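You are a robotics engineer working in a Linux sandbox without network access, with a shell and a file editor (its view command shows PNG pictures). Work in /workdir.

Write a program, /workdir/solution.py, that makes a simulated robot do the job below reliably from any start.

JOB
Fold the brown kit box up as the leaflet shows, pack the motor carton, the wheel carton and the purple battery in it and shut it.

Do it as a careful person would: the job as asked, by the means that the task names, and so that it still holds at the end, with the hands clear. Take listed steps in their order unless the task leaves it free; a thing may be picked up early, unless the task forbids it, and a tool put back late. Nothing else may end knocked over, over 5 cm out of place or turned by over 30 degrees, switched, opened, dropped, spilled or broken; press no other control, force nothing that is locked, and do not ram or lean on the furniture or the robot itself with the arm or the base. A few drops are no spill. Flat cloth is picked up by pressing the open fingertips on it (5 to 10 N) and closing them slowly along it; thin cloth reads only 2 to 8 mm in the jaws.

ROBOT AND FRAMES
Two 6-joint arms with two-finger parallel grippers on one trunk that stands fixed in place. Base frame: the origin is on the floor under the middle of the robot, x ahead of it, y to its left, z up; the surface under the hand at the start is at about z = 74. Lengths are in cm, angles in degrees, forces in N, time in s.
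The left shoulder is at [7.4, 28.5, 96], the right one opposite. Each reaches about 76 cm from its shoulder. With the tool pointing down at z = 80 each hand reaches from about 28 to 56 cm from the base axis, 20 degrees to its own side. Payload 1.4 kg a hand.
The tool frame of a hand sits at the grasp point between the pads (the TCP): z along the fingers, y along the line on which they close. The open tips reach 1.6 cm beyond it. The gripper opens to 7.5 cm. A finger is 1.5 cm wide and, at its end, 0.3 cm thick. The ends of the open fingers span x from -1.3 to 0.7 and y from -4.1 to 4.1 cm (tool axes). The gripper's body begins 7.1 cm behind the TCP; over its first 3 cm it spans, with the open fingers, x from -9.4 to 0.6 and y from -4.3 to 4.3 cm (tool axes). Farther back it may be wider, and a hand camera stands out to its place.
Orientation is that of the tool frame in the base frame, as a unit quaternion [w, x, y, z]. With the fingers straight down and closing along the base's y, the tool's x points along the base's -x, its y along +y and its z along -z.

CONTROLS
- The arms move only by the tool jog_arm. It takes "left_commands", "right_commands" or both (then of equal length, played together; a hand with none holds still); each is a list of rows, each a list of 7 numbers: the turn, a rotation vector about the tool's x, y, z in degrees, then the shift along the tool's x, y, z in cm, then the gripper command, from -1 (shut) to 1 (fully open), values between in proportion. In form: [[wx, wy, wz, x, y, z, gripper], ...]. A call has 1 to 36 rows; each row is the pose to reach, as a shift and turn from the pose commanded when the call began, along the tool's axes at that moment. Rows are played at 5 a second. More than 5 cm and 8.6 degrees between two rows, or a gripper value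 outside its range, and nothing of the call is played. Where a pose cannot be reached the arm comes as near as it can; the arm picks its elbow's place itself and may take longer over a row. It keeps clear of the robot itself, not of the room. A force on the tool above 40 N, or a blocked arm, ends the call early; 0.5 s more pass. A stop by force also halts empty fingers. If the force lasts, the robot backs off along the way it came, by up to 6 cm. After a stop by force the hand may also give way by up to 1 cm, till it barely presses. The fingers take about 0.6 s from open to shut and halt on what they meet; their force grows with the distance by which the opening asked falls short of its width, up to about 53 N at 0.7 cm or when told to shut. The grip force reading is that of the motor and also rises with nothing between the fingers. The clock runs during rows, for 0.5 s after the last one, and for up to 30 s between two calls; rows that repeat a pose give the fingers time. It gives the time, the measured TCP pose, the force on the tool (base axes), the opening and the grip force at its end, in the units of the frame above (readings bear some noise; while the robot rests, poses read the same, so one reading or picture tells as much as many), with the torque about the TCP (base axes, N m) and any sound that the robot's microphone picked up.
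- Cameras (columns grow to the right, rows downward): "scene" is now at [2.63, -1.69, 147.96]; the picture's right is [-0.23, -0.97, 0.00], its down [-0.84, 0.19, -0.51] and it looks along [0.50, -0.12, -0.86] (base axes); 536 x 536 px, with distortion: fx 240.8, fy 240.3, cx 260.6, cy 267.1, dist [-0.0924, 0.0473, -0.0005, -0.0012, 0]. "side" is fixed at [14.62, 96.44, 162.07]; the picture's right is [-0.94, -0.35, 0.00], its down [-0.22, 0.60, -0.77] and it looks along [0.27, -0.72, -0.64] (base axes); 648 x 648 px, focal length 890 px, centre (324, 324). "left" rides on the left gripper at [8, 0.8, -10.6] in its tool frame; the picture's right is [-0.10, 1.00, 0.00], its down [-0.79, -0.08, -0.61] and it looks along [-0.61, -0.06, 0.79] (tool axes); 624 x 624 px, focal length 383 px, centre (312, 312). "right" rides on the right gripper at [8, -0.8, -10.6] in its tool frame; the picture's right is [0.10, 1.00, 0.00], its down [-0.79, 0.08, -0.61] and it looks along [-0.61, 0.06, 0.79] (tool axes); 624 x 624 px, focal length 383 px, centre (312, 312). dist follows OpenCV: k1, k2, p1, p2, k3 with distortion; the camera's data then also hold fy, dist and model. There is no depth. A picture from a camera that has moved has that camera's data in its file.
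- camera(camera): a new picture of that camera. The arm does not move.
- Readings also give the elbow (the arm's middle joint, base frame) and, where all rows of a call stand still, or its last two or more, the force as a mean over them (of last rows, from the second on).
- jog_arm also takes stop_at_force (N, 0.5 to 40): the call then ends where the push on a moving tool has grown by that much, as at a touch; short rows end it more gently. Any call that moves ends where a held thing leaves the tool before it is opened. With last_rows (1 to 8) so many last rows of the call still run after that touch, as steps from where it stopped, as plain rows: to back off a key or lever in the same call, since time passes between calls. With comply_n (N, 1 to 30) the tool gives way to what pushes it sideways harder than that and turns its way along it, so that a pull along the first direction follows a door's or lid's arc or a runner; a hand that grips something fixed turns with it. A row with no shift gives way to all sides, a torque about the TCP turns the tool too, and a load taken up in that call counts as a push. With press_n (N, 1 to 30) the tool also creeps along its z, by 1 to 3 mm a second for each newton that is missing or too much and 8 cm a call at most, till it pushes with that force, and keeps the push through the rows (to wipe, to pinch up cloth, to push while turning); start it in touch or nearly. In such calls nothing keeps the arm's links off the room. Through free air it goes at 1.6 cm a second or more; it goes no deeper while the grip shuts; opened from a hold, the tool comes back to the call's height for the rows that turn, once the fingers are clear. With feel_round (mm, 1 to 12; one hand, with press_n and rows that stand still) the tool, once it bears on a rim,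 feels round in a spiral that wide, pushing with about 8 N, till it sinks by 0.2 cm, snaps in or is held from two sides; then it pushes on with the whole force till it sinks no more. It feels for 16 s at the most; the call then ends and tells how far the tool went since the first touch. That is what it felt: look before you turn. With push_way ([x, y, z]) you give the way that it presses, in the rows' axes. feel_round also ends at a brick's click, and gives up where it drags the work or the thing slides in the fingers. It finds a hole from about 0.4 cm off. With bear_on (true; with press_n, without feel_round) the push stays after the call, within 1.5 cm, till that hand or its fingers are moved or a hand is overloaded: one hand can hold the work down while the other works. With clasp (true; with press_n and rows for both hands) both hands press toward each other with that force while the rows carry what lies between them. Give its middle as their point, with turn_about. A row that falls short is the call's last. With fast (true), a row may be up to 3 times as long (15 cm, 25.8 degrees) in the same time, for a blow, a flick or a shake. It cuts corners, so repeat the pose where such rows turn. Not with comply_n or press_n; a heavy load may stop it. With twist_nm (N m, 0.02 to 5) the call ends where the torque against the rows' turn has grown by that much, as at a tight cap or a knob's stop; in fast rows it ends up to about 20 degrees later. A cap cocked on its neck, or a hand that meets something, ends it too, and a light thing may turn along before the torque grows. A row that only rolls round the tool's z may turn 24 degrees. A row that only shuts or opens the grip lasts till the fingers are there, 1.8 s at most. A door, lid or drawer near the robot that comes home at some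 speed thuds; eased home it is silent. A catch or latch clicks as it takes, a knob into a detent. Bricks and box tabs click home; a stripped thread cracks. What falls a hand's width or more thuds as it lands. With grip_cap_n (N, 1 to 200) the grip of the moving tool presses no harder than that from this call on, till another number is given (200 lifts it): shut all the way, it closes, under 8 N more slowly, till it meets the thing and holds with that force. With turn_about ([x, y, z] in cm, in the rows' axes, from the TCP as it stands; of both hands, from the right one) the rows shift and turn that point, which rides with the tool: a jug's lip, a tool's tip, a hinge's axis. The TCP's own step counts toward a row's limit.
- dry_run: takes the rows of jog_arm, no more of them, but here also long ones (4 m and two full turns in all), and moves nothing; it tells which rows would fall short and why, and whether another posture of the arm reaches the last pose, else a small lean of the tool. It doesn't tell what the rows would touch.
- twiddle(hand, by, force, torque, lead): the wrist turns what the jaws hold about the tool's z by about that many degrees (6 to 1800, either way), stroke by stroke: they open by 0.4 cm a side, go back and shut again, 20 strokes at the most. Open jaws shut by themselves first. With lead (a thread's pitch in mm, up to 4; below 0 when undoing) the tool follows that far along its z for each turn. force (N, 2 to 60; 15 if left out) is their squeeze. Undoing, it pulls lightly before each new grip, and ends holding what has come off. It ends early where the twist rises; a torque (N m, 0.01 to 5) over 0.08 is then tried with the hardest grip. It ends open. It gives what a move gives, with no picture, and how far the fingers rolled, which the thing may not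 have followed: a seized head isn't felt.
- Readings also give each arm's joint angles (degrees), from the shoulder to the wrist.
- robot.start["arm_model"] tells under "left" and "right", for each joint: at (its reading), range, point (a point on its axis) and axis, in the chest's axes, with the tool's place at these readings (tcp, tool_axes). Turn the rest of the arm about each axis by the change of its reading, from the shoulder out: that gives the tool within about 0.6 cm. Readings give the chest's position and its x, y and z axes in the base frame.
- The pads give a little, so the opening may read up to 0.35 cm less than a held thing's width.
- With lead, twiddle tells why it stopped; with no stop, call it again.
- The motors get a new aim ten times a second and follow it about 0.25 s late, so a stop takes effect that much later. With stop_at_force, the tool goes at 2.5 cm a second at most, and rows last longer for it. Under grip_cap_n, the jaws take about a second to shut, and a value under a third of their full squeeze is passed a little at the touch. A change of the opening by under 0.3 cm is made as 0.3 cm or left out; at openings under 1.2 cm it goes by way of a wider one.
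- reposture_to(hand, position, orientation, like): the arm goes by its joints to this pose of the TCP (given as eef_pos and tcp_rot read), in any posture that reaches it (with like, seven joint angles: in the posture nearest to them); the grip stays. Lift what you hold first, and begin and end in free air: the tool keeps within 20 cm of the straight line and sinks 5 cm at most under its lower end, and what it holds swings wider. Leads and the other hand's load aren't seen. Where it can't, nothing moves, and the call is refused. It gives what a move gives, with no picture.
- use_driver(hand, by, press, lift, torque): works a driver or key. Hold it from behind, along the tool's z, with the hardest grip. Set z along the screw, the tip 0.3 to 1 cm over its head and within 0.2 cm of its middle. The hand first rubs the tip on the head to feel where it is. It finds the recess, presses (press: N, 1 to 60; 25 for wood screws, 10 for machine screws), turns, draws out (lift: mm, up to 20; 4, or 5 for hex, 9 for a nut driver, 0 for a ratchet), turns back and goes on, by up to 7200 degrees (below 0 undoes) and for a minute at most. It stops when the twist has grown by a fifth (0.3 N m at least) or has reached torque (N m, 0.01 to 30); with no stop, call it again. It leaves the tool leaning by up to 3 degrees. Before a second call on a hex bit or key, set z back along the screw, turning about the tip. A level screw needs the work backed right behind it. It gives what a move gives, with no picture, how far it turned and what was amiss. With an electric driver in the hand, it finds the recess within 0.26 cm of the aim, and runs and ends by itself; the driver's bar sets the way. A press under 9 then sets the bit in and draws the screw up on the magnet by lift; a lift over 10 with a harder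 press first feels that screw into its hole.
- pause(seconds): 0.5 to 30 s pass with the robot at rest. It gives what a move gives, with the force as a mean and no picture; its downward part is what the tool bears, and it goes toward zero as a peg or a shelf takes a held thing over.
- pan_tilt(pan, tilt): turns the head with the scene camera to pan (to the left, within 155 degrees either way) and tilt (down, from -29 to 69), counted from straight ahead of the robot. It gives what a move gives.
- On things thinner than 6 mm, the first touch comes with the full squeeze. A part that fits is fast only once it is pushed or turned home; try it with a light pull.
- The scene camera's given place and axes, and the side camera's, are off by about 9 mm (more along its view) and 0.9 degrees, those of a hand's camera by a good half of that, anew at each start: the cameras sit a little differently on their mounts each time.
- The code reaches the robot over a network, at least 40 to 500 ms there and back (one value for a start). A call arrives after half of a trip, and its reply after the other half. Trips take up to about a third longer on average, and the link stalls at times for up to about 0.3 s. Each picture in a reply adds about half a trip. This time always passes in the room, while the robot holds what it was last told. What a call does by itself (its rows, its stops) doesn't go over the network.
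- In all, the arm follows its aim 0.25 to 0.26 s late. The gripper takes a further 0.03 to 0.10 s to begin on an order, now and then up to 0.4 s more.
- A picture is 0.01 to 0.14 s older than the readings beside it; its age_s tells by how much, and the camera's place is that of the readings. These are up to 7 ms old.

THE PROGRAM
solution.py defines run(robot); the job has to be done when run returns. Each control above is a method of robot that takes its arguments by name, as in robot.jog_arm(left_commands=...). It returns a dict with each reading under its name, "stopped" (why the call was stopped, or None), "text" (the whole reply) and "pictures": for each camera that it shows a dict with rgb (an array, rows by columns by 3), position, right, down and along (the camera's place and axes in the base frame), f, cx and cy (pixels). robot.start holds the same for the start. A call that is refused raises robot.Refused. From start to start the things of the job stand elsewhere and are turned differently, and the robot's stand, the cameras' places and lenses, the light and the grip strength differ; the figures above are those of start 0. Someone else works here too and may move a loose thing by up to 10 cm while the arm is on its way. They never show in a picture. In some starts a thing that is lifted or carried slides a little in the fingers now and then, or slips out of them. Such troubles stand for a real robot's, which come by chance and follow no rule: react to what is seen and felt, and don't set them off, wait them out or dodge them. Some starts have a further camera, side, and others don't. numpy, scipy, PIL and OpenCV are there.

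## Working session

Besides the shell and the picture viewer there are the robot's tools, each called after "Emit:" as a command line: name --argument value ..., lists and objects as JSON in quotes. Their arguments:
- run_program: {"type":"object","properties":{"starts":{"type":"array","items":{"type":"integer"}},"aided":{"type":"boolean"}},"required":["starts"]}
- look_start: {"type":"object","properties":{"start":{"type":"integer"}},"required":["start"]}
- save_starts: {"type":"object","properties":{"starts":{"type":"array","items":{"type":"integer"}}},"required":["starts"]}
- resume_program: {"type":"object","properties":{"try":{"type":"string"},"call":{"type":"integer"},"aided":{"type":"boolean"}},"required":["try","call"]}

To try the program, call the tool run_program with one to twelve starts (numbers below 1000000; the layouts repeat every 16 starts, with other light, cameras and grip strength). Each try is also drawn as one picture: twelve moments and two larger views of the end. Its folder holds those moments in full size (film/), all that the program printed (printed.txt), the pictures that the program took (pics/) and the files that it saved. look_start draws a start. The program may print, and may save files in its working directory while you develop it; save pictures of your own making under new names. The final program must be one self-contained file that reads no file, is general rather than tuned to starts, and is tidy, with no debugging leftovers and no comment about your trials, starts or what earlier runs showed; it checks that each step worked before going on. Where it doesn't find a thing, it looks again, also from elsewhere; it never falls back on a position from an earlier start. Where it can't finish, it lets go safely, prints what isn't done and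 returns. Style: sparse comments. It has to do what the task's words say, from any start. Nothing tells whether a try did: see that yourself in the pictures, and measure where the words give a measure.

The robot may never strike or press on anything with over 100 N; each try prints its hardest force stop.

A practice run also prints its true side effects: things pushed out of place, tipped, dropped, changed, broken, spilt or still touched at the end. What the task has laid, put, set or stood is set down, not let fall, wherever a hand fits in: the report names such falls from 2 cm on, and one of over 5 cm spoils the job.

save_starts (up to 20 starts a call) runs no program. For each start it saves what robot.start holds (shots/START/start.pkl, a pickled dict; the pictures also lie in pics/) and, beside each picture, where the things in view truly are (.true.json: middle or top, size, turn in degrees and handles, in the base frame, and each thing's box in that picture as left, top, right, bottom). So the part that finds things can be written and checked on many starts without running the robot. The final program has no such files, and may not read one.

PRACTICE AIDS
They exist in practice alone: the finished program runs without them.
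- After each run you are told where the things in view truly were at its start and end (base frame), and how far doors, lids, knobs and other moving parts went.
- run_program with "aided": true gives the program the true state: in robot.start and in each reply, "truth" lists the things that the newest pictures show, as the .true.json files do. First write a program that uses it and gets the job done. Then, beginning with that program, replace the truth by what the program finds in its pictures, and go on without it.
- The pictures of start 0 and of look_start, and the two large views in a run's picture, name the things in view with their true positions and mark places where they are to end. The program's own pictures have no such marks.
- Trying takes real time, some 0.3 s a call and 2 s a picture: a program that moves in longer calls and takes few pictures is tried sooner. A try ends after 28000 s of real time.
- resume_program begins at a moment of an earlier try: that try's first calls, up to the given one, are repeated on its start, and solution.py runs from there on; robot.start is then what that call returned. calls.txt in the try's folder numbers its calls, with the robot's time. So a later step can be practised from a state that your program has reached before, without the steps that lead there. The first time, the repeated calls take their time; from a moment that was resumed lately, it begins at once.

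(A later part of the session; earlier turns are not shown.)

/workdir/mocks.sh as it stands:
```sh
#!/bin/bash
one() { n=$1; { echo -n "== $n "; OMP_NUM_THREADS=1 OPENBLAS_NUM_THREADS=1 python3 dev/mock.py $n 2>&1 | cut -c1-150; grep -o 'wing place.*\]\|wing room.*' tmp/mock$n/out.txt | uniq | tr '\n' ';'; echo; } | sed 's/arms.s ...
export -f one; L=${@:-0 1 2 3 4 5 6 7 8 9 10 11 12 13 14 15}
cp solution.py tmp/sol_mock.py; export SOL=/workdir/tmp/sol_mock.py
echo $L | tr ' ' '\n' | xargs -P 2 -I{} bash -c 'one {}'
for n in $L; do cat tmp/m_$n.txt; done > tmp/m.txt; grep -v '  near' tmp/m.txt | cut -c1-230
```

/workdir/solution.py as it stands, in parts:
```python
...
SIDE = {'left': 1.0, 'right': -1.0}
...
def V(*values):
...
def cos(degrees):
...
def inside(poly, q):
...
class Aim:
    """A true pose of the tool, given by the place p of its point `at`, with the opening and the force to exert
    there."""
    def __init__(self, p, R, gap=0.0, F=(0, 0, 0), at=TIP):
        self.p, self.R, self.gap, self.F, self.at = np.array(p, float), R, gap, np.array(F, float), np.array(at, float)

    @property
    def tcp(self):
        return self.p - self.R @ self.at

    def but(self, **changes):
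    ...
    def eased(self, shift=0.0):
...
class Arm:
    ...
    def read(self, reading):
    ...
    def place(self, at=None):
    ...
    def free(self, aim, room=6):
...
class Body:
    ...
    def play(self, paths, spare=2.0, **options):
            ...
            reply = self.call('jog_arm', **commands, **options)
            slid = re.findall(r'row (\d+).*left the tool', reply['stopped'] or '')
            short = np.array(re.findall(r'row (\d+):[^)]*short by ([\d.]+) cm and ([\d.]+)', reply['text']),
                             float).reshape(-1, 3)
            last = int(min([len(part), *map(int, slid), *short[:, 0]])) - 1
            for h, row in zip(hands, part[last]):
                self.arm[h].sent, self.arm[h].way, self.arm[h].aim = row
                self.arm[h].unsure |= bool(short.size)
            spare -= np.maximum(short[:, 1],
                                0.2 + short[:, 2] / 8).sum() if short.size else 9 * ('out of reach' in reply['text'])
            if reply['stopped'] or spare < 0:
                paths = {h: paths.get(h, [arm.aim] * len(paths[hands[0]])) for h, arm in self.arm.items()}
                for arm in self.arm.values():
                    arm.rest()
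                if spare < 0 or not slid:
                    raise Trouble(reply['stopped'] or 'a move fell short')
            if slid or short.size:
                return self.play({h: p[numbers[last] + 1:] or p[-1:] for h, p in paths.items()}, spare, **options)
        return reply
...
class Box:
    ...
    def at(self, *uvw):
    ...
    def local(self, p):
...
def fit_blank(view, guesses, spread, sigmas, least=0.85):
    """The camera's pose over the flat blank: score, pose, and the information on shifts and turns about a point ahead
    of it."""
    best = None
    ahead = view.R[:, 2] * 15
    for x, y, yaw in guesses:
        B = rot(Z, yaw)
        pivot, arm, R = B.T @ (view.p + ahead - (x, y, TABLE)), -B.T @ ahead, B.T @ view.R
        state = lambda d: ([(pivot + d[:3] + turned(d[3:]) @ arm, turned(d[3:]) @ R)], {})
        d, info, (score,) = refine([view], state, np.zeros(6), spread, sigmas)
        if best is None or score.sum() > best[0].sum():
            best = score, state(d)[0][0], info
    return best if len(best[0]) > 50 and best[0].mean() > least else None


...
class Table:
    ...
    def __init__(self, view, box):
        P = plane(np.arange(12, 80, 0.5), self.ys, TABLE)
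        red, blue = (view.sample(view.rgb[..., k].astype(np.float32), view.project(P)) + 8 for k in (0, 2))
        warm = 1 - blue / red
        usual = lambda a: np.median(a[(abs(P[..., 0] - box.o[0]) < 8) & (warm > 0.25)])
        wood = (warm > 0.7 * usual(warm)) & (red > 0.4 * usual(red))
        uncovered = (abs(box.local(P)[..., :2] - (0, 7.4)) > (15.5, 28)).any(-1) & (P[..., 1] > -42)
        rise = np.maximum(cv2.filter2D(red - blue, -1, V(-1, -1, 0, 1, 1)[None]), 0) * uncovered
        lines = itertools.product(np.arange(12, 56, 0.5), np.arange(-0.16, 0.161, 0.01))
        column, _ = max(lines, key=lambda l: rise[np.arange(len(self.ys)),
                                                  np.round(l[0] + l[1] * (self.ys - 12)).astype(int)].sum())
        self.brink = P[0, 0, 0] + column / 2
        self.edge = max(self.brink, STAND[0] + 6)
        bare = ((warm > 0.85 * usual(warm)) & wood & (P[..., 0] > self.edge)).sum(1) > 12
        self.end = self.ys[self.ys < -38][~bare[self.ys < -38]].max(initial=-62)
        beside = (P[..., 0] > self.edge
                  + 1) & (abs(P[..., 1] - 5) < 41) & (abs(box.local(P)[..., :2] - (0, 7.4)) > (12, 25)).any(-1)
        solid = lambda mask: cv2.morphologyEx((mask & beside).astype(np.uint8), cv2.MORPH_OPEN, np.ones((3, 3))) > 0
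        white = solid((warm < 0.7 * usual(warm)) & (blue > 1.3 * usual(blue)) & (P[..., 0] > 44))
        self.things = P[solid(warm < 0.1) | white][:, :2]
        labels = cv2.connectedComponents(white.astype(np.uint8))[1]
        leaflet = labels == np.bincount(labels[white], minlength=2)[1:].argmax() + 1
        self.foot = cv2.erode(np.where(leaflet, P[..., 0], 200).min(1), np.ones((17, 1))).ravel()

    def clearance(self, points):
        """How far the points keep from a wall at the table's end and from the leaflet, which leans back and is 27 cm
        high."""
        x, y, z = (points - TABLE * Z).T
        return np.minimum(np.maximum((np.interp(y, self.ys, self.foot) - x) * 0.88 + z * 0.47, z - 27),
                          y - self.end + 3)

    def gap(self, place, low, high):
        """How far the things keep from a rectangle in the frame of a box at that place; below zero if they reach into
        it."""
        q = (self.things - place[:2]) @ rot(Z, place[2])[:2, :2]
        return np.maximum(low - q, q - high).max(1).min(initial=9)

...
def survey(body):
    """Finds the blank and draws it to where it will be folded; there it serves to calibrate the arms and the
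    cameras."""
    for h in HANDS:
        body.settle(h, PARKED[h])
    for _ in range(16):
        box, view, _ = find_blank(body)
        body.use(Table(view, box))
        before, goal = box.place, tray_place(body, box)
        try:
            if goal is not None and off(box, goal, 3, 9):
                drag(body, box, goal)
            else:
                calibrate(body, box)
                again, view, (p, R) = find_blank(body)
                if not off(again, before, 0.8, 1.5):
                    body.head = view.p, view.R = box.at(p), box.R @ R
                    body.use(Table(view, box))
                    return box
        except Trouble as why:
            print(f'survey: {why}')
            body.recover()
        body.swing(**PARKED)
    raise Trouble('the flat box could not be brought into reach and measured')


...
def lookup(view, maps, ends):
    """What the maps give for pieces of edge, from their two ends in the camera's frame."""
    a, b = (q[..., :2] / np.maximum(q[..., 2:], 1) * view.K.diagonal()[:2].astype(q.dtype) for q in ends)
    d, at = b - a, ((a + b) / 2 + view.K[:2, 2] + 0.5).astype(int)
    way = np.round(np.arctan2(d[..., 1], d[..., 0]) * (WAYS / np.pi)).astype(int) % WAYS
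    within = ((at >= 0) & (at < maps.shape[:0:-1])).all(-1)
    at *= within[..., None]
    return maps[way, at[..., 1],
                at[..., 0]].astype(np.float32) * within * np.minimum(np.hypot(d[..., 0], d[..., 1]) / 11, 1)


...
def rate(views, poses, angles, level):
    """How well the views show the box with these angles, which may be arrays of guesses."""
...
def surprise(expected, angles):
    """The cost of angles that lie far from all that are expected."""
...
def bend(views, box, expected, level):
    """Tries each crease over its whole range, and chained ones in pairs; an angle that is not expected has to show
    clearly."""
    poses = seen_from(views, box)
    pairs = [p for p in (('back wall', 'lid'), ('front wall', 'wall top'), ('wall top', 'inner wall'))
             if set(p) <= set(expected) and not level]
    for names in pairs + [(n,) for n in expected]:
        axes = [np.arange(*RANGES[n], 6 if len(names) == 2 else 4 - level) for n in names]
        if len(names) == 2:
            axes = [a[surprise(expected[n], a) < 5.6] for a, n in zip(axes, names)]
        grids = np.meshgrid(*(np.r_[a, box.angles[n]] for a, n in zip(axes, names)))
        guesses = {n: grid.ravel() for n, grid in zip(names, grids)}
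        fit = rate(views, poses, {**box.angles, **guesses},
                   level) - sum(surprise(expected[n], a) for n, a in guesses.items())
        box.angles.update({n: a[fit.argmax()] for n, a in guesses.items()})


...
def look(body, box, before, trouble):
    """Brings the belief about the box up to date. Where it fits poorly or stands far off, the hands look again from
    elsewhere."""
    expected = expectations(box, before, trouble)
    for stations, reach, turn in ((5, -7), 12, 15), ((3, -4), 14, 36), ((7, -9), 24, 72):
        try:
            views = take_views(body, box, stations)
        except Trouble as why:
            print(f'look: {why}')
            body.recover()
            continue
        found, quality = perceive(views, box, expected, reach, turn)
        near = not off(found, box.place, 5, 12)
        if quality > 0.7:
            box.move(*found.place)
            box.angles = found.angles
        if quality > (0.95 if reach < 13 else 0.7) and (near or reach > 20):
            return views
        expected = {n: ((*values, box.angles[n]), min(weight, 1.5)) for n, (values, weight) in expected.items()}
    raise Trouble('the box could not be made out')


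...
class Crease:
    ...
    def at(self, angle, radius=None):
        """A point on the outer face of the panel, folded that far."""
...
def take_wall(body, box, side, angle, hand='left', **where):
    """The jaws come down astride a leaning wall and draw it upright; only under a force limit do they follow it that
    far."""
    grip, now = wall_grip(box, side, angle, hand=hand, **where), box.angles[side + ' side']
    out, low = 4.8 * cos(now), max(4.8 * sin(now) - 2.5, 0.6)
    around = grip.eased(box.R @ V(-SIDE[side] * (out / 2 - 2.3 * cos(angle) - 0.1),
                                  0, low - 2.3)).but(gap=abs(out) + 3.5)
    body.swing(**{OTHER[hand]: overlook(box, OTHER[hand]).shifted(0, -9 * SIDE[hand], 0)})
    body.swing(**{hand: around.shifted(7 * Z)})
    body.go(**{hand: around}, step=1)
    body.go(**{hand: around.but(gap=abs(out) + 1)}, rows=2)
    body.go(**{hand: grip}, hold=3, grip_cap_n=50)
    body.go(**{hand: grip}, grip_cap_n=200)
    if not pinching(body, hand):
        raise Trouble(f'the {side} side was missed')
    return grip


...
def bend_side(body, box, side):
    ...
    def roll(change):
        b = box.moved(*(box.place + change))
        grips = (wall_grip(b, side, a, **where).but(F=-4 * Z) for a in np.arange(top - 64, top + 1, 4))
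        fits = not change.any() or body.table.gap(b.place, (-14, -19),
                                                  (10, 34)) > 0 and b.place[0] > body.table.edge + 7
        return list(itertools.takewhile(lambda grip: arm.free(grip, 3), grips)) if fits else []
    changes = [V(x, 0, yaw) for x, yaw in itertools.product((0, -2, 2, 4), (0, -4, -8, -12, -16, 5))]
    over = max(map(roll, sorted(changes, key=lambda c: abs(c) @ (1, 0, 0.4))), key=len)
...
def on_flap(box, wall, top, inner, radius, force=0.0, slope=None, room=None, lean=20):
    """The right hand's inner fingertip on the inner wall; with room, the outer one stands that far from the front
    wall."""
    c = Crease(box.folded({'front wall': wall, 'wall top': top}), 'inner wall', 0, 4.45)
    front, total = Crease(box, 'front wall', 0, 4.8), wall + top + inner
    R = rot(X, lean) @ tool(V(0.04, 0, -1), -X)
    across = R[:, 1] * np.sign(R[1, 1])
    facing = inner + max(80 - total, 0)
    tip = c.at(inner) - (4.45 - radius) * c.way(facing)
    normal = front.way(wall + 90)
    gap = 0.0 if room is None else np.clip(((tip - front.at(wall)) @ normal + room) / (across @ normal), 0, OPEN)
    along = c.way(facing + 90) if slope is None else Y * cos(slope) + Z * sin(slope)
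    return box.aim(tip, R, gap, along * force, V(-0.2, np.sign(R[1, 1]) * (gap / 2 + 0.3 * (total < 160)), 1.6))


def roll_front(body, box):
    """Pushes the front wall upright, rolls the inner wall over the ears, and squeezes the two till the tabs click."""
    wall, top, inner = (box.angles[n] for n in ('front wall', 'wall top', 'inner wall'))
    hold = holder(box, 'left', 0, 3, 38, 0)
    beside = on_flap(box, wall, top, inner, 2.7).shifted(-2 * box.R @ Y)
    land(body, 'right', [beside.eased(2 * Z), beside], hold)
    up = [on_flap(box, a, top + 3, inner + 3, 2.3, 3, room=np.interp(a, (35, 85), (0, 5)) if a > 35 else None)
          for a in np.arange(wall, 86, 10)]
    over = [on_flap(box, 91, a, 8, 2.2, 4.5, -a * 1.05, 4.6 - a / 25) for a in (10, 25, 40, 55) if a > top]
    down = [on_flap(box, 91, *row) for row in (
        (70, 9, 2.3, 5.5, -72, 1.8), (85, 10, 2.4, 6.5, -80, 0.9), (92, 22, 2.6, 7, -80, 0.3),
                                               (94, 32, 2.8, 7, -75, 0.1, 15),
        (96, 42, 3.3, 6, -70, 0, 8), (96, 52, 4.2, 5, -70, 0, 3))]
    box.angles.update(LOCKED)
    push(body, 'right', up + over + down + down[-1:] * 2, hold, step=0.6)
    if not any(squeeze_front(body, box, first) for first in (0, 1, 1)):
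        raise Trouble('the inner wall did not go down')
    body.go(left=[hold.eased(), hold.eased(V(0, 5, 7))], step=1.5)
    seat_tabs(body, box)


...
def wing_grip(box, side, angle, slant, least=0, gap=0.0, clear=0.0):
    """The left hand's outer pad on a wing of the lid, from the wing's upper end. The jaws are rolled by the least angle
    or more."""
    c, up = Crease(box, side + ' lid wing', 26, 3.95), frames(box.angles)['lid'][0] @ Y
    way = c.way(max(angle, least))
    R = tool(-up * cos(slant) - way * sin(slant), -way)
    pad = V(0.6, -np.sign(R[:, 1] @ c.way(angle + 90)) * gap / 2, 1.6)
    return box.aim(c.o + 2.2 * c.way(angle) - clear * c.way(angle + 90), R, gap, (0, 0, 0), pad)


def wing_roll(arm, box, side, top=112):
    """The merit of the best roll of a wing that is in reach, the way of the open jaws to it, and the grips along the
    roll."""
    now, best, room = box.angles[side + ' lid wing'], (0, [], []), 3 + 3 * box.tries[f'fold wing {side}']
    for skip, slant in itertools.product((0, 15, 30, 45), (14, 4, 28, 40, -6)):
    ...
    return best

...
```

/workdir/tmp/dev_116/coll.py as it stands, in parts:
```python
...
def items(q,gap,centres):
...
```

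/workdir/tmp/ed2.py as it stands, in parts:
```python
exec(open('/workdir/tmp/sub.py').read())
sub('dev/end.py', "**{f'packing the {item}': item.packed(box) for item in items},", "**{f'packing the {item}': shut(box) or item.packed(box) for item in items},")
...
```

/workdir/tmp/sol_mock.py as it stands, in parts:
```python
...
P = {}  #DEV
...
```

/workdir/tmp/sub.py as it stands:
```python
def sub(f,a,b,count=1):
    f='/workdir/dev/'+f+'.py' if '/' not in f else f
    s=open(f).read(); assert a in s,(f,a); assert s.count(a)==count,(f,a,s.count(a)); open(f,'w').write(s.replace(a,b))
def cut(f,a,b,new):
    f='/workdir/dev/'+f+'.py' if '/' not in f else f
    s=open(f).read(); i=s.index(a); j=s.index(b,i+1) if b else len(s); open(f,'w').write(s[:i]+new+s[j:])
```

```bash
cd /workdir && cat > tmp/ed3.py <<'EOF'
exec(open('/workdir/tmp/sub.py').read())
import glob
def anysub(a, b):
    hits = [f for f in ('kin','model','see','body','sight','look','item','job','pack','main','end') if a in open(f'dev/{f}.py').read()]
    assert len(hits) == 1, (hits, a)
    sub(f'dev/{hits[0]}.py', a, b)
anysub('''    return maps[way, at[..., 1],
                at[..., 0]].astype(np.float32) * within * np.minimum(np.hypot(d[..., 0], d[..., 1]) / 11, 1)
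''', '''    odds = maps[way, at[..., 1], at[..., 0]].astype(np.float32)
    return odds * within * np.minimum(np.hypot(d[..., 0], d[..., 1]) / 11, 1)
''')
anysub('''            spare -= np.maximum(short[:, 1],
                                0.2 + short[:, 2] / 8).sum() if short.size else 9 * ('out of reach' in reply['text'])
''', '''            shortfall = np.maximum(short[:, 1], 0.2 + short[:, 2] / 8).sum()
            spare -= shortfall if short.size else 9 * ('out of reach' in reply['text'])
''')
anysub('''        beside = (P[..., 0] > self.edge
                  + 1) & (abs(P[..., 1] - 5) < 41) & (abs(box.local(P)[..., :2] - (0, 7.4)) > (12, 25)).any(-1)
''', '''        beside = (P[..., 0] > self.edge + 1) & (abs(P[..., 1] - 5) < 41) & (aside > (12, 25)).any(-1)
''')
anysub('''        uncovered = (abs(box.local(P)[..., :2] - (0, 7.4)) > (15.5, 28)).any(-1) & (P[..., 1] > -42)
''', '''        aside = abs(box.local(P)[..., :2] - (0, 7.4))
        uncovered = (aside > (15.5, 28)).any(-1) & (P[..., 1] > -42)
''')
anysub('''        column, _ = max(lines, key=lambda l: rise[np.arange(len(self.ys)),
                                                  np.round(l[0] + l[1] * (self.ys - 12)).astype(int)].sum())
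''', '''        along = lambda line: rise[np.arange(len(self.ys)), np.round(line[0] + line[1] * (self.ys - 12)).astype(int)]
        column, _ = max(lines, key=lambda line: along(line).sum())
''')
anysub('''        fit = rate(views, poses, {**box.angles, **guesses},
                   level) - sum(surprise(expected[n], a) for n, a in guesses.items())
''', '''        doubt = sum(surprise(expected[n], a) for n, a in guesses.items())
        fit = rate(views, poses, {**box.angles, **guesses}, level) - doubt
''')
anysub('''        fits = not change.any() or body.table.gap(b.place, (-14, -19),
                                                  (10, 34)) > 0 and b.place[0] > body.table.edge + 7
        return list(itertools.takewhile(lambda grip: arm.free(grip, 3), grips)) if fits else []
''', '''        fits = body.table.gap(b.place, (-14, -19), (10, 34)) > 0 and b.place[0] > body.table.edge + 7
        return list(itertools.takewhile(lambda grip: arm.free(grip, 3), grips)) if fits or not change.any() else []
''')
anysub('''    around = grip.eased(box.R @ V(-SIDE[side] * (out / 2 - 2.3 * cos(angle) - 0.1),
                                  0, low - 2.3)).but(gap=abs(out) + 3.5)
''', '''    outward = out / 2 - 2.3 * cos(angle) - 0.1
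    around = grip.eased(box.R @ V(-SIDE[side] * outward, 0, low - 2.3)).but(gap=abs(out) + 3.5)
''')
anysub('''(92, 22, 2.6, 7, -80, 0.3),
                                               (94, 32, 2.8, 7, -75, 0.1, 15),
        (96, 42,''', '''(92, 22, 2.6, 7, -80, 0.3),
        (94, 32, 2.8, 7, -75, 0.1, 15), (96, 42,''')
anysub('''"""A true pose of the tool, given by the place p of its point `at`, with the opening and the force to exert
    there."""''', '''"""A true pose of the tool, given by the place p of its point `at`, with the opening and the force to exert."""''')
anysub('''"""The camera's pose over the flat blank: score, pose, and the information on shifts and turns about a point ahead
    of it."""''', '''"""The camera's pose over the flat blank: score, pose, and the information on shifts and turns."""''')
anysub('''"""How far the things keep from a rectangle in the frame of a box at that place; below zero if they reach into
        it."""''', '''"""How far the things keep from a rectangle in the frame of a box at that place; below zero if inside."""''')
anysub('''"""Finds the blank and draws it to where it will be folded; there it serves to calibrate the arms and the
    cameras."""''', '''"""Finds the blank and draws it to where it will be folded; there it serves to calibrate arms and cameras."""''')
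anysub('''"""Brings the belief about the box up to date. Where it fits poorly or stands far off, the hands look again from
    elsewhere."""''', '''"""Brings the belief about the box up to date. If it fits poorly or stands far off, the hands look again."""''')
anysub('''"""The right hand's inner fingertip on the inner wall; with room, the outer one stands that far from the front
    wall."""''', '''"""The right hand's inner fingertip on the inner wall; with room, the outer one that far from the front wall."""''')
anysub('''"""The merit of the best roll of a wing that is in reach, the way of the open jaws to it, and the grips along the
    roll."""''', '''"""The merit of the best roll of a wing that is in reach, the way of the open jaws to it, and its grips."""''')
anysub('''"""The left hand's outer pad on a wing of the lid, from the wing's upper end. The jaws are rolled by the least angle
    or more."""''', '''"""The left hand's outer pad on a wing of the lid, from its upper end, rolled by the least angle or more."""''')
anysub('''"""How far the points keep from a wall at the table's end and from the leaflet, which leans back and is 27 cm
        high."""''', '''"""How far the points keep from a wall at the table's end and from the leaning leaflet, 27 cm high."""''')
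anysub('''"""The jaws come down astride a leaning wall and draw it upright; only under a force limit do they follow it that
    far."""''', '''"""The jaws come down astride a leaning wall and draw it upright, which they only do under a force limit."""''')
EOF
python3 tmp/ed3.py && ./fin.py && sed -n '/^def hues/,/^class Item/p' solution.py; grep -n -B1 -E '^ {20,}[^ ]' solution.py | grep -E ',$' | cut -c1-150 | head -50
```

```text
undefined {'self'} unused {'run'} lines 2140 longest 120
unused methods []
def hues(view):
    """How much redder and bluer than the wood each pixel is, and where the colour of each thing shows."""
    c = np.log(cv2.GaussianBlur(view.rgb.astype(np.float32), (0, 0), 1.1 if view.arm else 0.7) + 8)
    hue = c[..., ::2] - c[..., 1:2]
    red, blue = np.moveaxis(hue - np.median(hue[view.free > 0], 0), 2, 0)
    masks = (red > 0.33) & (blue < 0.45), (blue < -0.4) & (abs(red) < 0.17), (blue > 0.48) & (red > -0.15)
    return red, blue, {name: mask & ~view.blind for name, mask in zip(ITEMS, masks)}


def hull(shape, points):
    return cv2.fillConvexPoly(np.zeros(shape, np.uint8),
                              cv2.convexHull(np.round(points * 8).astype(np.int32)), 1, shift=3)


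def sharpness(slopes, polygon):
    """The length of the polygon's sides along which the picture changes across them. The slopes are those of its
    channels along the picture's two axes."""
    sides = np.roll(polygon, -1, 0) - polygon
    length = np.linalg.norm(sides, axis=1) + 1e-9
    along = sides / length[:, None]
    points = polygon[:, None] + sides[:, None] * np.linspace(0.08, 0.92, 14)[:, None]
    du, dv = (cv2.remap(s, points.astype(np.float32), None, cv2.INTER_LINEAR) for s in slopes)
    a, b = along.T[..., None, None]
    change = np.linalg.norm(dv * a - du * b, axis=2) - np.linalg.norm(du * a + dv * b, axis=2)
    return length @ np.tanh(change / 0.02).mean(1)


class Item:
131-        'inner wall': ('wall top', (0, -14.15, 0, -1),
132:                       both([(3.2, -18.6), (3.4, -19.0), (6.6, -19.0), (6.8, -18.6), (8.6, -18.6), (8.8, -14.15)])),
139-        P[name + ' side'] = ('floor', (s * 9.15, 0, s, 0),
141-        P[name + ' front ear'] = (name + ' side', (0, -8.3, 0, -1),
143-        P[name + ' back ear'] = (name + ' side', (0, 8.33, 0, 1),
145-        P[name + ' lid wing'] = ('lid', (s * 8.7, 0, s, 0),
299-        strength = np.where(flat, line / 0.018, np.where(sure, np.maximum(line / 0.05, np.minimum(step / 0.04, 0.8)),
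534-            out.append((np.clip(q + way * self.slack - self.sag + push, LIMITS[:, 0] + 0.3, LIMITS[:, 1] - 0.3),
627-            n = max(max(np.linalg.norm(b.tcp - a.tcp) / step, np.linalg.norm(rotvec(a.R.T @ b.R)) / turn,
658-            short = np.array(re.findall(r'row (\d+):[^)]*short by ([\d.]+) cm and ([\d.]+)', reply['text']),
791-        w = cv2.resize(red[corner[1]:corner[1] + 90, corner[0]:corner[0] + 80],
842-        arm.aim = Aim(*fk(arm.name, arm.sent - arm.way * arm.slack + arm.sag + arm.offset),
855-            fit = fit or fit_blank(view, search(view, box.o, 7, box.place[2] + np.arange(-12, 13, 1.5), 4),
902-        return np.minimum(np.maximum((np.interp(y, self.ys, self.foot) - x) * 0.88 + z * 0.47, z - 27),
967-        strength = cv2.magnitude(along(c * gy - s * gx) / 2,
1017-            fit += lookup(view, view.maps[level],
1069-    spread = np.concatenate([(1, 1, 3), [3] * len(loose),
1161-    return cv2.fillConvexPoly(np.zeros(shape, np.uint8),
1269-        fill, x, size = max((self.fit(view, table) for view in views),
1360-        paths[h] = [a.shifted(7 * Z), a, a.but(F=-7 * Z), *(t.but(F=pull) for t in track),
1427-        return box.aim(c.at(a) - Z * np.interp(a, (40, 90), (depth, 1.3)), R,
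1778-            grips = list(itertools.takewhile(lambda grip: arm.free(grip, 5),
1828-        return box.aim(lid @ (V(0, 22.5, CARD) - pin * inward) + place, R, gap,
1884-    for lean, angle, force, ahead in ((35, 65, 4, 1.5), (27, 72, 7, 1.5), (19, 77, 10, 1.5),
```

```bash
cd /workdir && ./mk.py e54 && ./mocks.sh 0 9 15 2>&1 | grep ==
```

```text
== 0 mock ok 872
== 9 mock ok 884
== 15 mock ok 914
```

Emit:
run_program --starts '[1135,1050,1051,1052,1054,1060,1061,1062,1064,1065,1069,1057]'

```text
start 1135: the program ran to its end; ended at 1369 s after 497 calls; force stops 0; side effects: none; picture: runs/176_start1135/film.png
truly, at the start (base frame, cm): brown kit box middle [44.2, 9.1, 74.1], turned 148.0 degrees; motor carton middle [54.3, -29.5, 75.9], turned -44.0 degrees; brown kit box inside top [44.1, 8.9, 74.3], turned 148.0 degrees; wheel carton middle [48.9, -34.6, 75.6], turned -44.0 degrees; purple battery middle [43.5, -39.8, 75.2], turned -49.0 degrees; brown kit box right back ear middle [28.6, 5.8, 74.1], turned to 0.0 degrees (shut 90.0, open 0.0); brown kit box lid flap middle [27.4, -17.8, 74.1], turned to 0.0 degrees (shut 90.0, open 0.0); brown kit box right side middle [34.4, 15.2, 74.1], turned to 0.0 degrees (shut 90.0, open 0.0); brown kit box right lid wing middle [23.6, -3.9, 74.1], turned to 0.0 degrees (shut 90.0, open 0.0); brown kit box left lid wing middle [41.5, -15.1, 74.1], turned to 0.0 degrees (shut 90.0, open 0.0); brown kit box back wall middle [38.3, -0.3, 74.1], turned to -0.0 degrees (shut 90.0, open 0.0); blue parts tray middle [48.9, -34.6, 74.6], turned -46.0 degrees; brown kit box lid middle [32.7, -9.3, 74.1], turned to -0.0 degrees (shut 90.0, open 0.0); brown kit box right front ear middle [40.4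, 24.7, 74.1], turned to -0.0 degrees (shut 90.0, open 0.0); brown kit box left back ear middle [48.2, -6.4, 74.1], turned to 0.0 degrees (shut 90.0, open 0.0); brown kit box front wall middle [50.1, 18.5, 74.1], turned to -0.0 degrees (shut 90.0, open 0.0)
truly, at the end (base frame, cm): brown kit box middle [41.2, 10.6, 74.1], turned 0.0 degrees; motor carton middle [44.6, 10.6, 75.8], turned 89.0 degrees; brown kit box inside top [41.2, 10.8, 74.3], turned 0.0 degrees; wheel carton middle [37.3, 13.9, 75.5], turned 0.0 degrees; brown kit box wall top middle [41.2, 2.2, 79.0], turned to 81.3 degrees (shut 90.0, open 0.0); brown kit box left front ear middle [34.9, 2.2, 76.6], turned to 89.6 degrees (shut 90.0, open 0.0); brown kit box front wall middle [41.2, 1.9, 76.6], turned to 89.5 degrees (shut 90.0, open 0.0); brown kit box lid flap middle [41.2, 3.1, 77.0], turned to 87.0 degrees (shut 90.0, open 0.0); brown kit box inner wall middle [41.2, 2.6, 76.7], turned to 97.7 degrees (shut 90.0, open 0.0); brown kit box left back ear middle [34.7, 18.9, 76.6], turned to 89.8 degrees (shut 90.0, open 0.0); brown kit box back wall middle [41.2, 19.4, 76.6], turned to 87.4 degrees (shut 90.0, open 0.0); brown kit box lid middle [41.2, 11.3, 78.9], turned to 92.7 degrees (shut 90.0, open 0.0); brown kit box left lid wing middle [32.6, 11.0, 77.1], turned to 95.4 degrees (shut 90.0, open 0.0); brown kit box left side middle [32.0, 10.6, 76.6], turned to 89.6 degrees (shut 90.0, open 0.0); brown kit box right front ear middle [47.4, 2.3, 76.6], turned to 89.6 degrees (shut 90.0, open 0.0); brown kit box right back ear middle [47.6, 18.9, 76.6], turned to 89.8 degrees (shut 90.0, open 0.0)
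truly, parts that move: brown kit box right back ear turns from 90 (shut) to 0 (open) degrees: 0 at the start, -35.2 to 172 on the way, 89.8 at the end; brown kit box lid flap turns from 90 (shut) to 0 (open) degrees: 0 at the start, -8.6 to 124.1 on the way, 87 at the end; brown kit box right side turns from 90 (shut) to 0 (open) degrees: 0 at the start, 0 to 149.3 on the way, 89.6 at the end; brown kit box right lid wing turns from 90 (shut) to 0 (open) degrees: 0 at the start, 0 to 171.4 on the way, 95.2 at the end; brown kit box left lid wing turns from 90 (shut) to 0 (open) degrees: 0 at the start, 0 to 171.6 on the way, 95.4 at the end; brown kit box back wall turns from 90 (shut) to 0 (open) degrees: -0 at the start, -2.9 to 90.6 on the way, 87.4 at the end; brown kit box lid turns from 90 (shut) to 0 (open) degrees: -0 at the start, -2.2 to 94.4 on the way, 92.7 at the end; brown kit box right front ear turns from 90 (shut) to 0 (open) degrees: -0 at the start, -33 to 172 on the way, 89.6 at the end

start 1050: the program ran to its end; ended at 1206 s after 469 calls; force stops 0; side effects: none; picture: runs/176_start1050/film.png
truly, at the start (base frame, cm): brown kit box middle [38.6, 7.5, 74.1], turned -8.0 degrees; motor carton middle [35.8, -18.6, 75.9], turned -16.0 degrees; brown kit box inside top [38.7, 7.7, 74.3], turned -8.0 degrees; wheel carton middle [33.5, -25.8, 75.6], turned -16.0 degrees; purple battery middle [31.2, -32.9, 75.2], turned -21.0 degrees; blue parts tray middle [33.5, -25.8, 74.6], turned -18.0 degrees; brown kit box left front ear middle [25.7, -2.1, 74.1], turned to -0.0 degrees (shut 90.0, open 0.0); brown kit box left side middle [27.2, 9.1, 74.1], turned to 0.0 degrees (shut 90.0, open 0.0); brown kit box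 front wall middle [37.1, -3.5, 74.1], turned to -0.0 degrees (shut 90.0, open 0.0); brown kit box inner wall middle [36.4, -8.8, 74.1], turned to 0.0 degrees (shut 90.0, open 0.0); brown kit box wall top middle [36.8, -6.2, 74.1], turned to -0.0 degrees (shut 90.0, open 0.0); brown kit box left back ear middle [28.7, 20.0, 74.1], turned to 0.0 degrees (shut 90.0, open 0.0); brown kit box back wall middle [40.1, 18.5, 74.1], turned to -0.0 degrees (shut 90.0, open 0.0); brown kit box right front ear middle [48.6, -5.2, 74.1], turned to -0.0 degrees (shut 90.0, open 0.0); brown kit box right side middle [50.1, 6.0, 74.1], turned to 0.0 degrees (shut 90.0, open 0.0); brown kit box left lid wing middle [31.1, 30.7, 74.1], turned to 0.0 degrees (shut 90.0, open 0.0)
truly, at the end (base frame, cm): brown kit box middle [38.7, 9.8, 74.1], turned -1.0 degrees; motor carton middle [42.2, 10.1, 75.8], turned -1.0 degrees; brown kit box inside top [38.8, 10.0, 74.3], turned -1.0 degrees; wheel carton middle [34.9, 13.4, 75.5], turned -1.0 degrees; purple battery middle [34.3, 6.8, 75.1], turned -2.0 degrees; brown kit box wall top middle [38.5, 1.5, 79.0], turned to 80.4 degrees (shut 90.0, open 0.0); brown kit box left front ear middle [32.3, 1.6, 76.6], turned to 89.6 degrees (shut 90.0, open 0.0); brown kit box front wall middle [38.5, 1.1, 76.6], turned to 89.5 degrees (shut 90.0, open 0.0); brown kit box lid flap middle [38.6, 2.3, 76.9], turned to 86.9 degrees (shut 90.0, open 0.0); brown kit box inner wall middle [38.6, 1.8, 76.7], turned to 98.6 degrees (shut 90.0, open 0.0); brown kit box left back ear middle [32.5, 18.3, 76.6], turned to 90.1 degrees (shut 90.0, open 0.0); brown kit box back wall middle [39.0, 18.6, 76.6], turned to 87.4 degrees (shut 90.0, open 0.0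); brown kit box lid middle [38.8, 10.5, 78.9], turned to 92.7 degrees (shut 90.0, open 0.0); brown kit box left lid wing middle [30.2, 10.4, 77.1], turned to 94.0 degrees (shut 90.0, open 0.0); brown kit box right front ear middle [44.8, 1.3, 76.6], turned to 89.6 degrees (shut 90.0, open 0.0); brown kit box left side middle [29.6, 10.0, 76.6], turned to 89.6 degrees (shut 90.0, open 0.0)
truly, parts that move: brown kit box left front ear turns from 90 (shut) to 0 (open) degrees: -0 at the start, -32.3 to 170.3 on the way, 89.6 at the end; brown kit box left side turns from 90 (shut) to 0 (open) degrees: 0 at the start, 0 to 149.1 on the way, 89.6 at the end; brown kit box front wall turns from 90 (shut) to 0 (open) degrees: -0 at the start, -0.1 to 90.6 on the way, 89.5 at the end; brown kit box inner wall turns from 90 (shut) to 0 (open) degrees: 0 at the start, 0 to 111 on the way, 98.6 at the end; brown kit box wall top turns from 90 (shut) to 0 (open) degrees: -0 at the start, -0 to 98 on the way, 80.4 at the end; brown kit box left back ear turns from 90 (shut) to 0 (open) degrees: 0 at the start, -32.9 to 172 on the way, 90.1 at the end; brown kit box back wall turns from 90 (shut) to 0 (open) degrees: -0 at the start, -0.2 to 90.6 on the way, 87.4 at the end; brown kit box right front ear turns from 90 (shut) to 0 (open) degrees: -0 at the start, -30.8 to 172 on the way, 89.6 at the end

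start 1051: the program ran to its end; ended at 1145 s after 451 calls; force stops 0; side effects: none; picture: runs/176_start1051/film.png
truly, at the start (base frame, cm): brown kit box middle [38.7, 5.2, 74.1], turned 9.0 degrees; motor carton middle [48.6, -21.8, 75.9], turned -85.0 degrees; brown kit box inside top [38.7, 5.4, 74.3], turned 9.0 degrees; wheel carton middle [41.2, -22.2, 75.6], turned -85.0 degrees; purple battery middle [33.7, -22.6, 75.2], turned -90.0 degrees; brown kit box left side middle [27.3, 3.4, 74.1], turned to 0.0 degrees (shut 90.0, open 0.0); blue parts tray middle [41.2, -22.2, 74.6], turned -87.0 degrees; brown kit box left back ear middle [25.6, 14.3, 74.1], turned to 0.0 degrees (shut 90.0, open 0.0); brown kit box inner wall middle [41.3, -11.1, 74.1], turned to 0.0 degrees (shut 90.0, open 0.0); brown kit box left front ear middle [29.0, -7.7, 74.1], turned to -0.0 degrees (shut 90.0, open 0.0); brown kit box wall top middle [40.9, -8.4, 74.1], turned to -0.0 degrees (shut 90.0, open 0.0); brown kit box back wall middle [37.0, 16.2, 74.1], turned to -0.0 degrees (shut 90.0, open 0.0); brown kit box front wall middle [40.4, -5.7, 74.1], turned to -0.0 degrees (shut 90.0, open 0.0); brown kit box left lid wing middle [24.9, 25.3, 74.1], turned to 0.0 degrees (shut 90.0, open 0.0); brown kit box right front ear middle [51.9, -4.1, 74.1], turned to -0.0 degrees (shut 90.0, open 0.0); brown kit box right side middle [50.1, 7.0, 74.1], turned to 0.0 degrees (shut 90.0, open 0.0)
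truly, at the end (base frame, cm): brown kit box middle [40.1, 10.1, 74.1], turned 0.0 degrees; motor carton middle [43.3, 10.6, 75.8], turned -90.0 degrees; brown kit box inside top [40.1, 10.2, 74.3], turned 0.0 degrees; wheel carton middle [36.3, 13.5, 75.5], turned -90.0 degrees; purple battery middle [36.3, 6.9, 75.1], turned -90.0 degrees; brown kit box wall top middle [40.1, 1.7, 79.0], turned to 81.2 degrees (shut 90.0, open 0.0); brown kit box left front ear middle [33.9, 1.7, 76.6], turned to 89.6 degrees (shut 90.0, open 0.0); brown kit box lid flap middle [40.1, 2.5, 77.2], turned to 87.7 degrees (shut 90.0, open 0.0); brown kit box front wall middle [40.1, 1.4, 76.6], turned to 89.5 degrees (shut 90.0, open 0.0); brown kit box inner wall middle [40.1, 2.1, 76.7], turned to 97.8 degrees (shut 90.0, open 0.0); brown kit box left back ear middle [33.7, 18.4, 76.6], turned to 89.7 degrees (shut 90.0, open 0.0); brown kit box back wall middle [40.1, 18.8, 76.6], turned to 87.3 degrees (shut 90.0, open 0.0); brown kit box lid middle [40.1, 10.8, 79.1], turned to 91.8 degrees (shut 90.0, open 0.0); brown kit box left lid wing middle [31.6, 10.5, 77.2], turned to 94.6 degrees (shut 90.0, open 0.0); brown kit box right front ear middle [46.3, 1.7, 76.6], turned to 89.6 degrees (shut 90.0, open 0.0); brown kit box left side middle [30.9, 10.1, 76.6], turned to 89.6 degrees (shut 90.0, open 0.0)
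truly, parts that move: brown kit box left side turns from 90 (shut) to 0 (open) degrees: 0 at the start, 0 to 147.7 on the way, 89.6 at the end; brown kit box left back ear turns from 90 (shut) to 0 (open) degrees: 0 at the start, -27.8 to 169.5 on the way, 89.7 at the end; brown kit box inner wall turns from 90 (shut) to 0 (open) degrees: 0 at the start, 0 to 109.4 on the way, 97.8 at the end; brown kit box left front ear turns from 90 (shut) to 0 (open) degrees: -0 at the start, -27.8 to 166.4 on the way, 89.6 at the end; brown kit box wall top turns from 90 (shut) to 0 (open) degrees: -0 at the start, -0 to 97.6 on the way, 81.2 at the end; brown kit box back wall turns from 90 (shut) to 0 (open) degrees: -0 at the start, -0.1 to 90.6 on the way, 87.3 at the end; brown kit box front wall turns from 90 (shut) to 0 (open) degrees: -0 at the start, -0.1 to 90.6 on the way, 89.5 at the end; brown kit box left lid wing turns from 90 (shut) to 0 (open) degrees: 0 at the start, 0 to 171.1 on the way, 94.6 at the end

start 1052: the program ran to its end; ended at 1366 s after 508 calls; force stops 0; side effects: none; picture: runs/176_start1052/film.png
truly, at the start (base frame, cm): brown kit box middle [35.8, 12.6, 74.1], turned 23.0 degrees; motor carton middle [41.6, -19.6, 75.9], turned -9.0 degrees; brown kit box inside top [35.7, 12.8, 74.3], turned 23.0 degrees; wheel carton middle [40.1, -26.9, 75.6], turned -9.0 degrees; purple battery middle [38.7, -34.3, 75.2], turned -14.0 degrees; brown kit box left side middle [25.1, 8.0, 74.1], turned to 0.0 degrees (shut 90.0, open 0.0); brown kit box front wall middle [40.2, 2.4, 74.1], turned to -0.0 degrees (shut 90.0, open 0.0); brown kit box left front ear middle [29.6, -2.3, 74.1], turned to -0.0 degrees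 (shut 90.0, open 0.0); brown kit box wall top middle [41.2, -0.1, 74.1], turned to -0.0 degrees (shut 90.0, open 0.0); brown kit box inner wall middle [42.3, -2.5, 74.1], turned to -0.0 degrees (shut 90.0, open 0.0); brown kit box back wall middle [31.4, 22.8, 74.1], turned to -0.0 degrees (shut 90.0, open 0.0); brown kit box left back ear middle [20.8, 18.2, 74.1], turned to 0.0 degrees (shut 90.0, open 0.0); brown kit box right side middle [46.4, 17.2, 74.1], turned to 0.0 degrees (shut 90.0, open 0.0); brown kit box right front ear middle [50.8, 6.9, 74.1], turned to -0.0 degrees (shut 90.0, open 0.0); blue parts tray middle [40.1, -26.9, 74.6], turned -11.0 degrees; brown kit box right back ear middle [42.0, 27.3, 74.1], turned to 0.0 degrees (shut 90.0, open 0.0)
truly, at the end (base frame, cm): brown kit box middle [40.3, 9.3, 74.1], turned -2.0 degrees; motor carton middle [43.8, 9.1, 75.8], turned 88.0 degrees; brown kit box inside top [40.3, 9.4, 74.3], turned -2.0 degrees; wheel carton middle [36.7, 13.0, 75.5], turned -2.0 degrees; purple battery middle [36.5, 6.3, 75.1], turned -2.0 degrees; brown kit box wall top middle [40.1, 0.9, 79.0], turned to 83.0 degrees (shut 90.0, open 0.0); brown kit box left front ear middle [33.9, 1.1, 76.6], turned to 89.6 degrees (shut 90.0, open 0.0); brown kit box front wall middle [40.1, 0.6, 76.6], turned to 89.4 degrees (shut 90.0, open 0.0); brown kit box lid flap middle [40.1, 1.7, 76.9], turned to 86.9 degrees (shut 90.0, open 0.0); brown kit box inner wall middle [40.1, 1.3, 76.7], turned to 96.1 degrees (shut 90.0, open 0.0); brown kit box left back ear middle [34.1, 17.8, 76.6], turned to 89.7 degrees (shut 90.0, open 0.0); brown kit box back wall middle [40.6, 18.0, 76.6], turned to 87.4 degrees (shut 90.0, open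 0.0); brown kit box lid middle [40.4, 10.0, 78.9], turned to 92.8 degrees (shut 90.0, open 0.0); brown kit box left lid wing middle [31.8, 9.9, 77.1], turned to 94.4 degrees (shut 90.0, open 0.0); brown kit box left side middle [31.2, 9.5, 76.6], turned to 89.6 degrees (shut 90.0, open 0.0); brown kit box right front ear middle [46.4, 0.8, 76.6], turned to 89.6 degrees (shut 90.0, open 0.0)
truly, parts that move: brown kit box left side turns from 90 (shut) to 0 (open) degrees: 0 at the start, 0 to 148.3 on the way, 89.6 at the end; brown kit box front wall turns from 90 (shut) to 0 (open) degrees: -0 at the start, -0.1 to 90.6 on the way, 89.4 at the end; brown kit box left front ear turns from 90 (shut) to 0 (open) degrees: -0 at the start, -28.3 to 165.7 on the way, 89.6 at the end; brown kit box wall top turns from 90 (shut) to 0 (open) degrees: -0 at the start, -0 to 97.8 on the way, 83 at the end; brown kit box inner wall turns from 90 (shut) to 0 (open) degrees: -0 at the start, -0 to 109.6 on the way, 96.1 at the end; brown kit box back wall turns from 90 (shut) to 0 (open) degrees: -0 at the start, -0.1 to 90.6 on the way, 87.4 at the end; brown kit box left back ear turns from 90 (shut) to 0 (open) degrees: 0 at the start, -28.9 to 170.3 on the way, 89.7 at the end; brown kit box right side turns from 90 (shut) to 0 (open) degrees: 0 at the start, 0 to 149.5 on the way, 89.6 at the end

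start 1054: the program ran to its end; ended at 1362 s after 509 calls; force stops 0; side effects: none; picture: runs/176_start1054/film.png
truly, at the start (base frame, cm): brown kit box middle [49.5, 20.9, 74.1], turned 25.0 degrees; motor carton middle [43.9, -16.2, 75.9], turned 103.0 degrees; brown kit box inside top [49.5, 21.1, 74.3], turned 25.0 degrees; wheel carton middle [51.2, -14.7, 75.6], turned 103.0 degrees; purple battery middle [58.6, -13.3, 75.2], turned 98.0 degrees; brown kit box left side middle [39.0, 16.1, 74.1], turned to 0.0 degrees (shut 90.0, open 0.0); brown kit box left back ear middle [34.4, 26.1, 74.1], turned to 0.0 degrees (shut 90.0, open 0.0); brown kit box left front ear middle [43.8, 5.9, 74.1], turned to -0.0 degrees (shut 90.0, open 0.0); brown kit box left lid wing middle [30.7, 36.4, 74.1], turned to 0.0 degrees (shut 90.0, open 0.0); brown kit box back wall middle [44.9, 31.0, 74.1], turned to -0.0 degrees (shut 90.0, open 0.0); brown kit box front wall middle [54.2, 10.9, 74.1], turned to -0.0 degrees (shut 90.0, open 0.0); brown kit box wall top middle [55.3, 8.4, 74.1], turned to -0.0 degrees (shut 90.0, open 0.0); blue parts tray middle [51.2, -14.7, 74.6], turned 101.0 degrees; brown kit box lid middle [40.4, 40.5, 74.1], turned to -0.0 degrees (shut 90.0, open 0.0); brown kit box inner wall middle [56.5, 5.9, 74.1], turned to 0.0 degrees (shut 90.0, open 0.0); brown kit box right side middle [60.0, 25.8, 74.1], turned to 0.0 degrees (shut 90.0, open 0.0)
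truly, at the end (base frame, cm): brown kit box middle [42.5, 7.9, 74.1], turned 1.0 degrees; motor carton middle [45.4, 8.4, 75.8], turned 90.0 degrees; brown kit box inside top [42.5, 8.1, 74.3], turned 1.0 degrees; purple battery middle [38.5, 5.0, 75.1], turned 90.0 degrees; brown kit box wall top middle [42.5, -0.4, 79.0], turned to 82.7 degrees (shut 90.0, open 0.0); brown kit box left front ear middle [36.3, -0.5, 76.6], turned to 89.6 degrees (shut 90.0, open 0.0); brown kit box lid flap middle [42.5, 0.4, 77.2], turned to 87.7 degrees (shut 90.0, open 0.0); brown kit box front wall middle [42.5, -0.7, 76.6], turned to 89.4 degrees (shut 90.0, open 0.0); brown kit box inner wall middle [42.5, 0.0, 76.7], turned to 96.4 degrees (shut 90.0, open 0.0); brown kit box left back ear middle [35.9, 16.2, 76.6], turned to 89.5 degrees (shut 90.0, open 0.0); brown kit box back wall middle [42.4, 16.7, 76.6], turned to 87.3 degrees (shut 90.0, open 0.0); brown kit box lid middle [42.4, 8.7, 79.1], turned to 91.8 degrees (shut 90.0, open 0.0); brown kit box left lid wing middle [33.9, 8.2, 77.2], turned to 95.6 degrees (shut 90.0, open 0.0); brown kit box right front ear middle [48.8, -0.3, 76.6], turned to 89.6 degrees (shut 90.0, open 0.0); brown kit box left side middle [33.3, 7.9, 76.6], turned to 89.6 degrees (shut 90.0, open 0.0); brown kit box right back ear middle [48.8, 16.3, 76.6], turned to 89.5 degrees (shut 90.0, open 0.0)
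truly, parts that move: brown kit box left side turns from 90 (shut) to 0 (open) degrees: 0 at the start, 0 to 149 on the way, 89.6 at the end; brown kit box left back ear turns from 90 (shut) to 0 (open) degrees: 0 at the start, -32.5 to 170 on the way, 89.5 at the end; brown kit box left front ear turns from 90 (shut) to 0 (open) degrees: -0 at the start, -31.9 to 168.7 on the way, 89.6 at the end; brown kit box left lid wing turns from 90 (shut) to 0 (open) degrees: 0 at the start, 0 to 171.7 on the way, 95.6 at the end; brown kit box back wall turns from 90 (shut) to 0 (open) degrees: -0 at the start, -0.2 to 90.6 on the way, 87.3 at the end; brown kit box front wall turns from 90 (shut) to 0 (open) degrees: -0 at the start, -0.1 to 90.6 on the way, 89.4 at the end; brown kit box wall top turns from 90 (shut) to 0 (open) degrees: -0 at the start, -0 to 97.8 on the way, 82.7 at the end; brown kit box lid turns from 90 (shut) to 0 (open) degrees: -0 at the start, -2.5 to 93.4 on the way, 91.8 at the end

start 1060: the program ran to its end; ended at 1108 s after 482 calls; force stops 0; side effects: none; picture: runs/176_start1060/film.png
truly, at the start (base frame, cm): brown kit box middle [34.0, 10.4, 74.1], turned -9.0 degrees; motor carton middle [45.7, -20.4, 75.9], turned -107.0 degrees; brown kit box inside top [34.0, 10.6, 74.3], turned -9.0 degrees; wheel carton middle [38.6, -17.9, 75.6], turned -107.0 degrees; purple battery middle [31.5, -15.4, 75.2], turned -112.0 degrees; brown kit box left side middle [22.5, 12.1, 74.1], turned to 0.0 degrees (shut 90.0, open 0.0); brown kit box back wall middle [35.6, 21.3, 74.1], turned to -0.0 degrees (shut 90.0, open 0.0); brown kit box front wall middle [32.3, -0.6, 74.1], turned to -0.0 degrees (shut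 90.0, open 0.0); brown kit box right side middle [45.4, 8.7, 74.1], turned to 0.0 degrees (shut 90.0, open 0.0); brown kit box wall top middle [31.9, -3.3, 74.1], turned to -0.0 degrees (shut 90.0, open 0.0); brown kit box left back ear middle [24.2, 23.0, 74.1], turned to 0.0 degrees (shut 90.0, open 0.0); brown kit box left front ear middle [20.9, 1.0, 74.1], turned to -0.0 degrees (shut 90.0, open 0.0); brown kit box inner wall middle [31.5, -5.9, 74.1], turned to 0.0 degrees (shut 90.0, open 0.0); brown kit box right back ear middle [47.0, 19.6, 74.1], turned to 0.0 degrees (shut 90.0, open 0.0); brown kit box right front ear middle [43.7, -2.4, 74.1], turned to -0.0 degrees (shut 90.0, open 0.0); blue parts tray middle [38.6, -17.9, 74.6], turned -109.0 degrees
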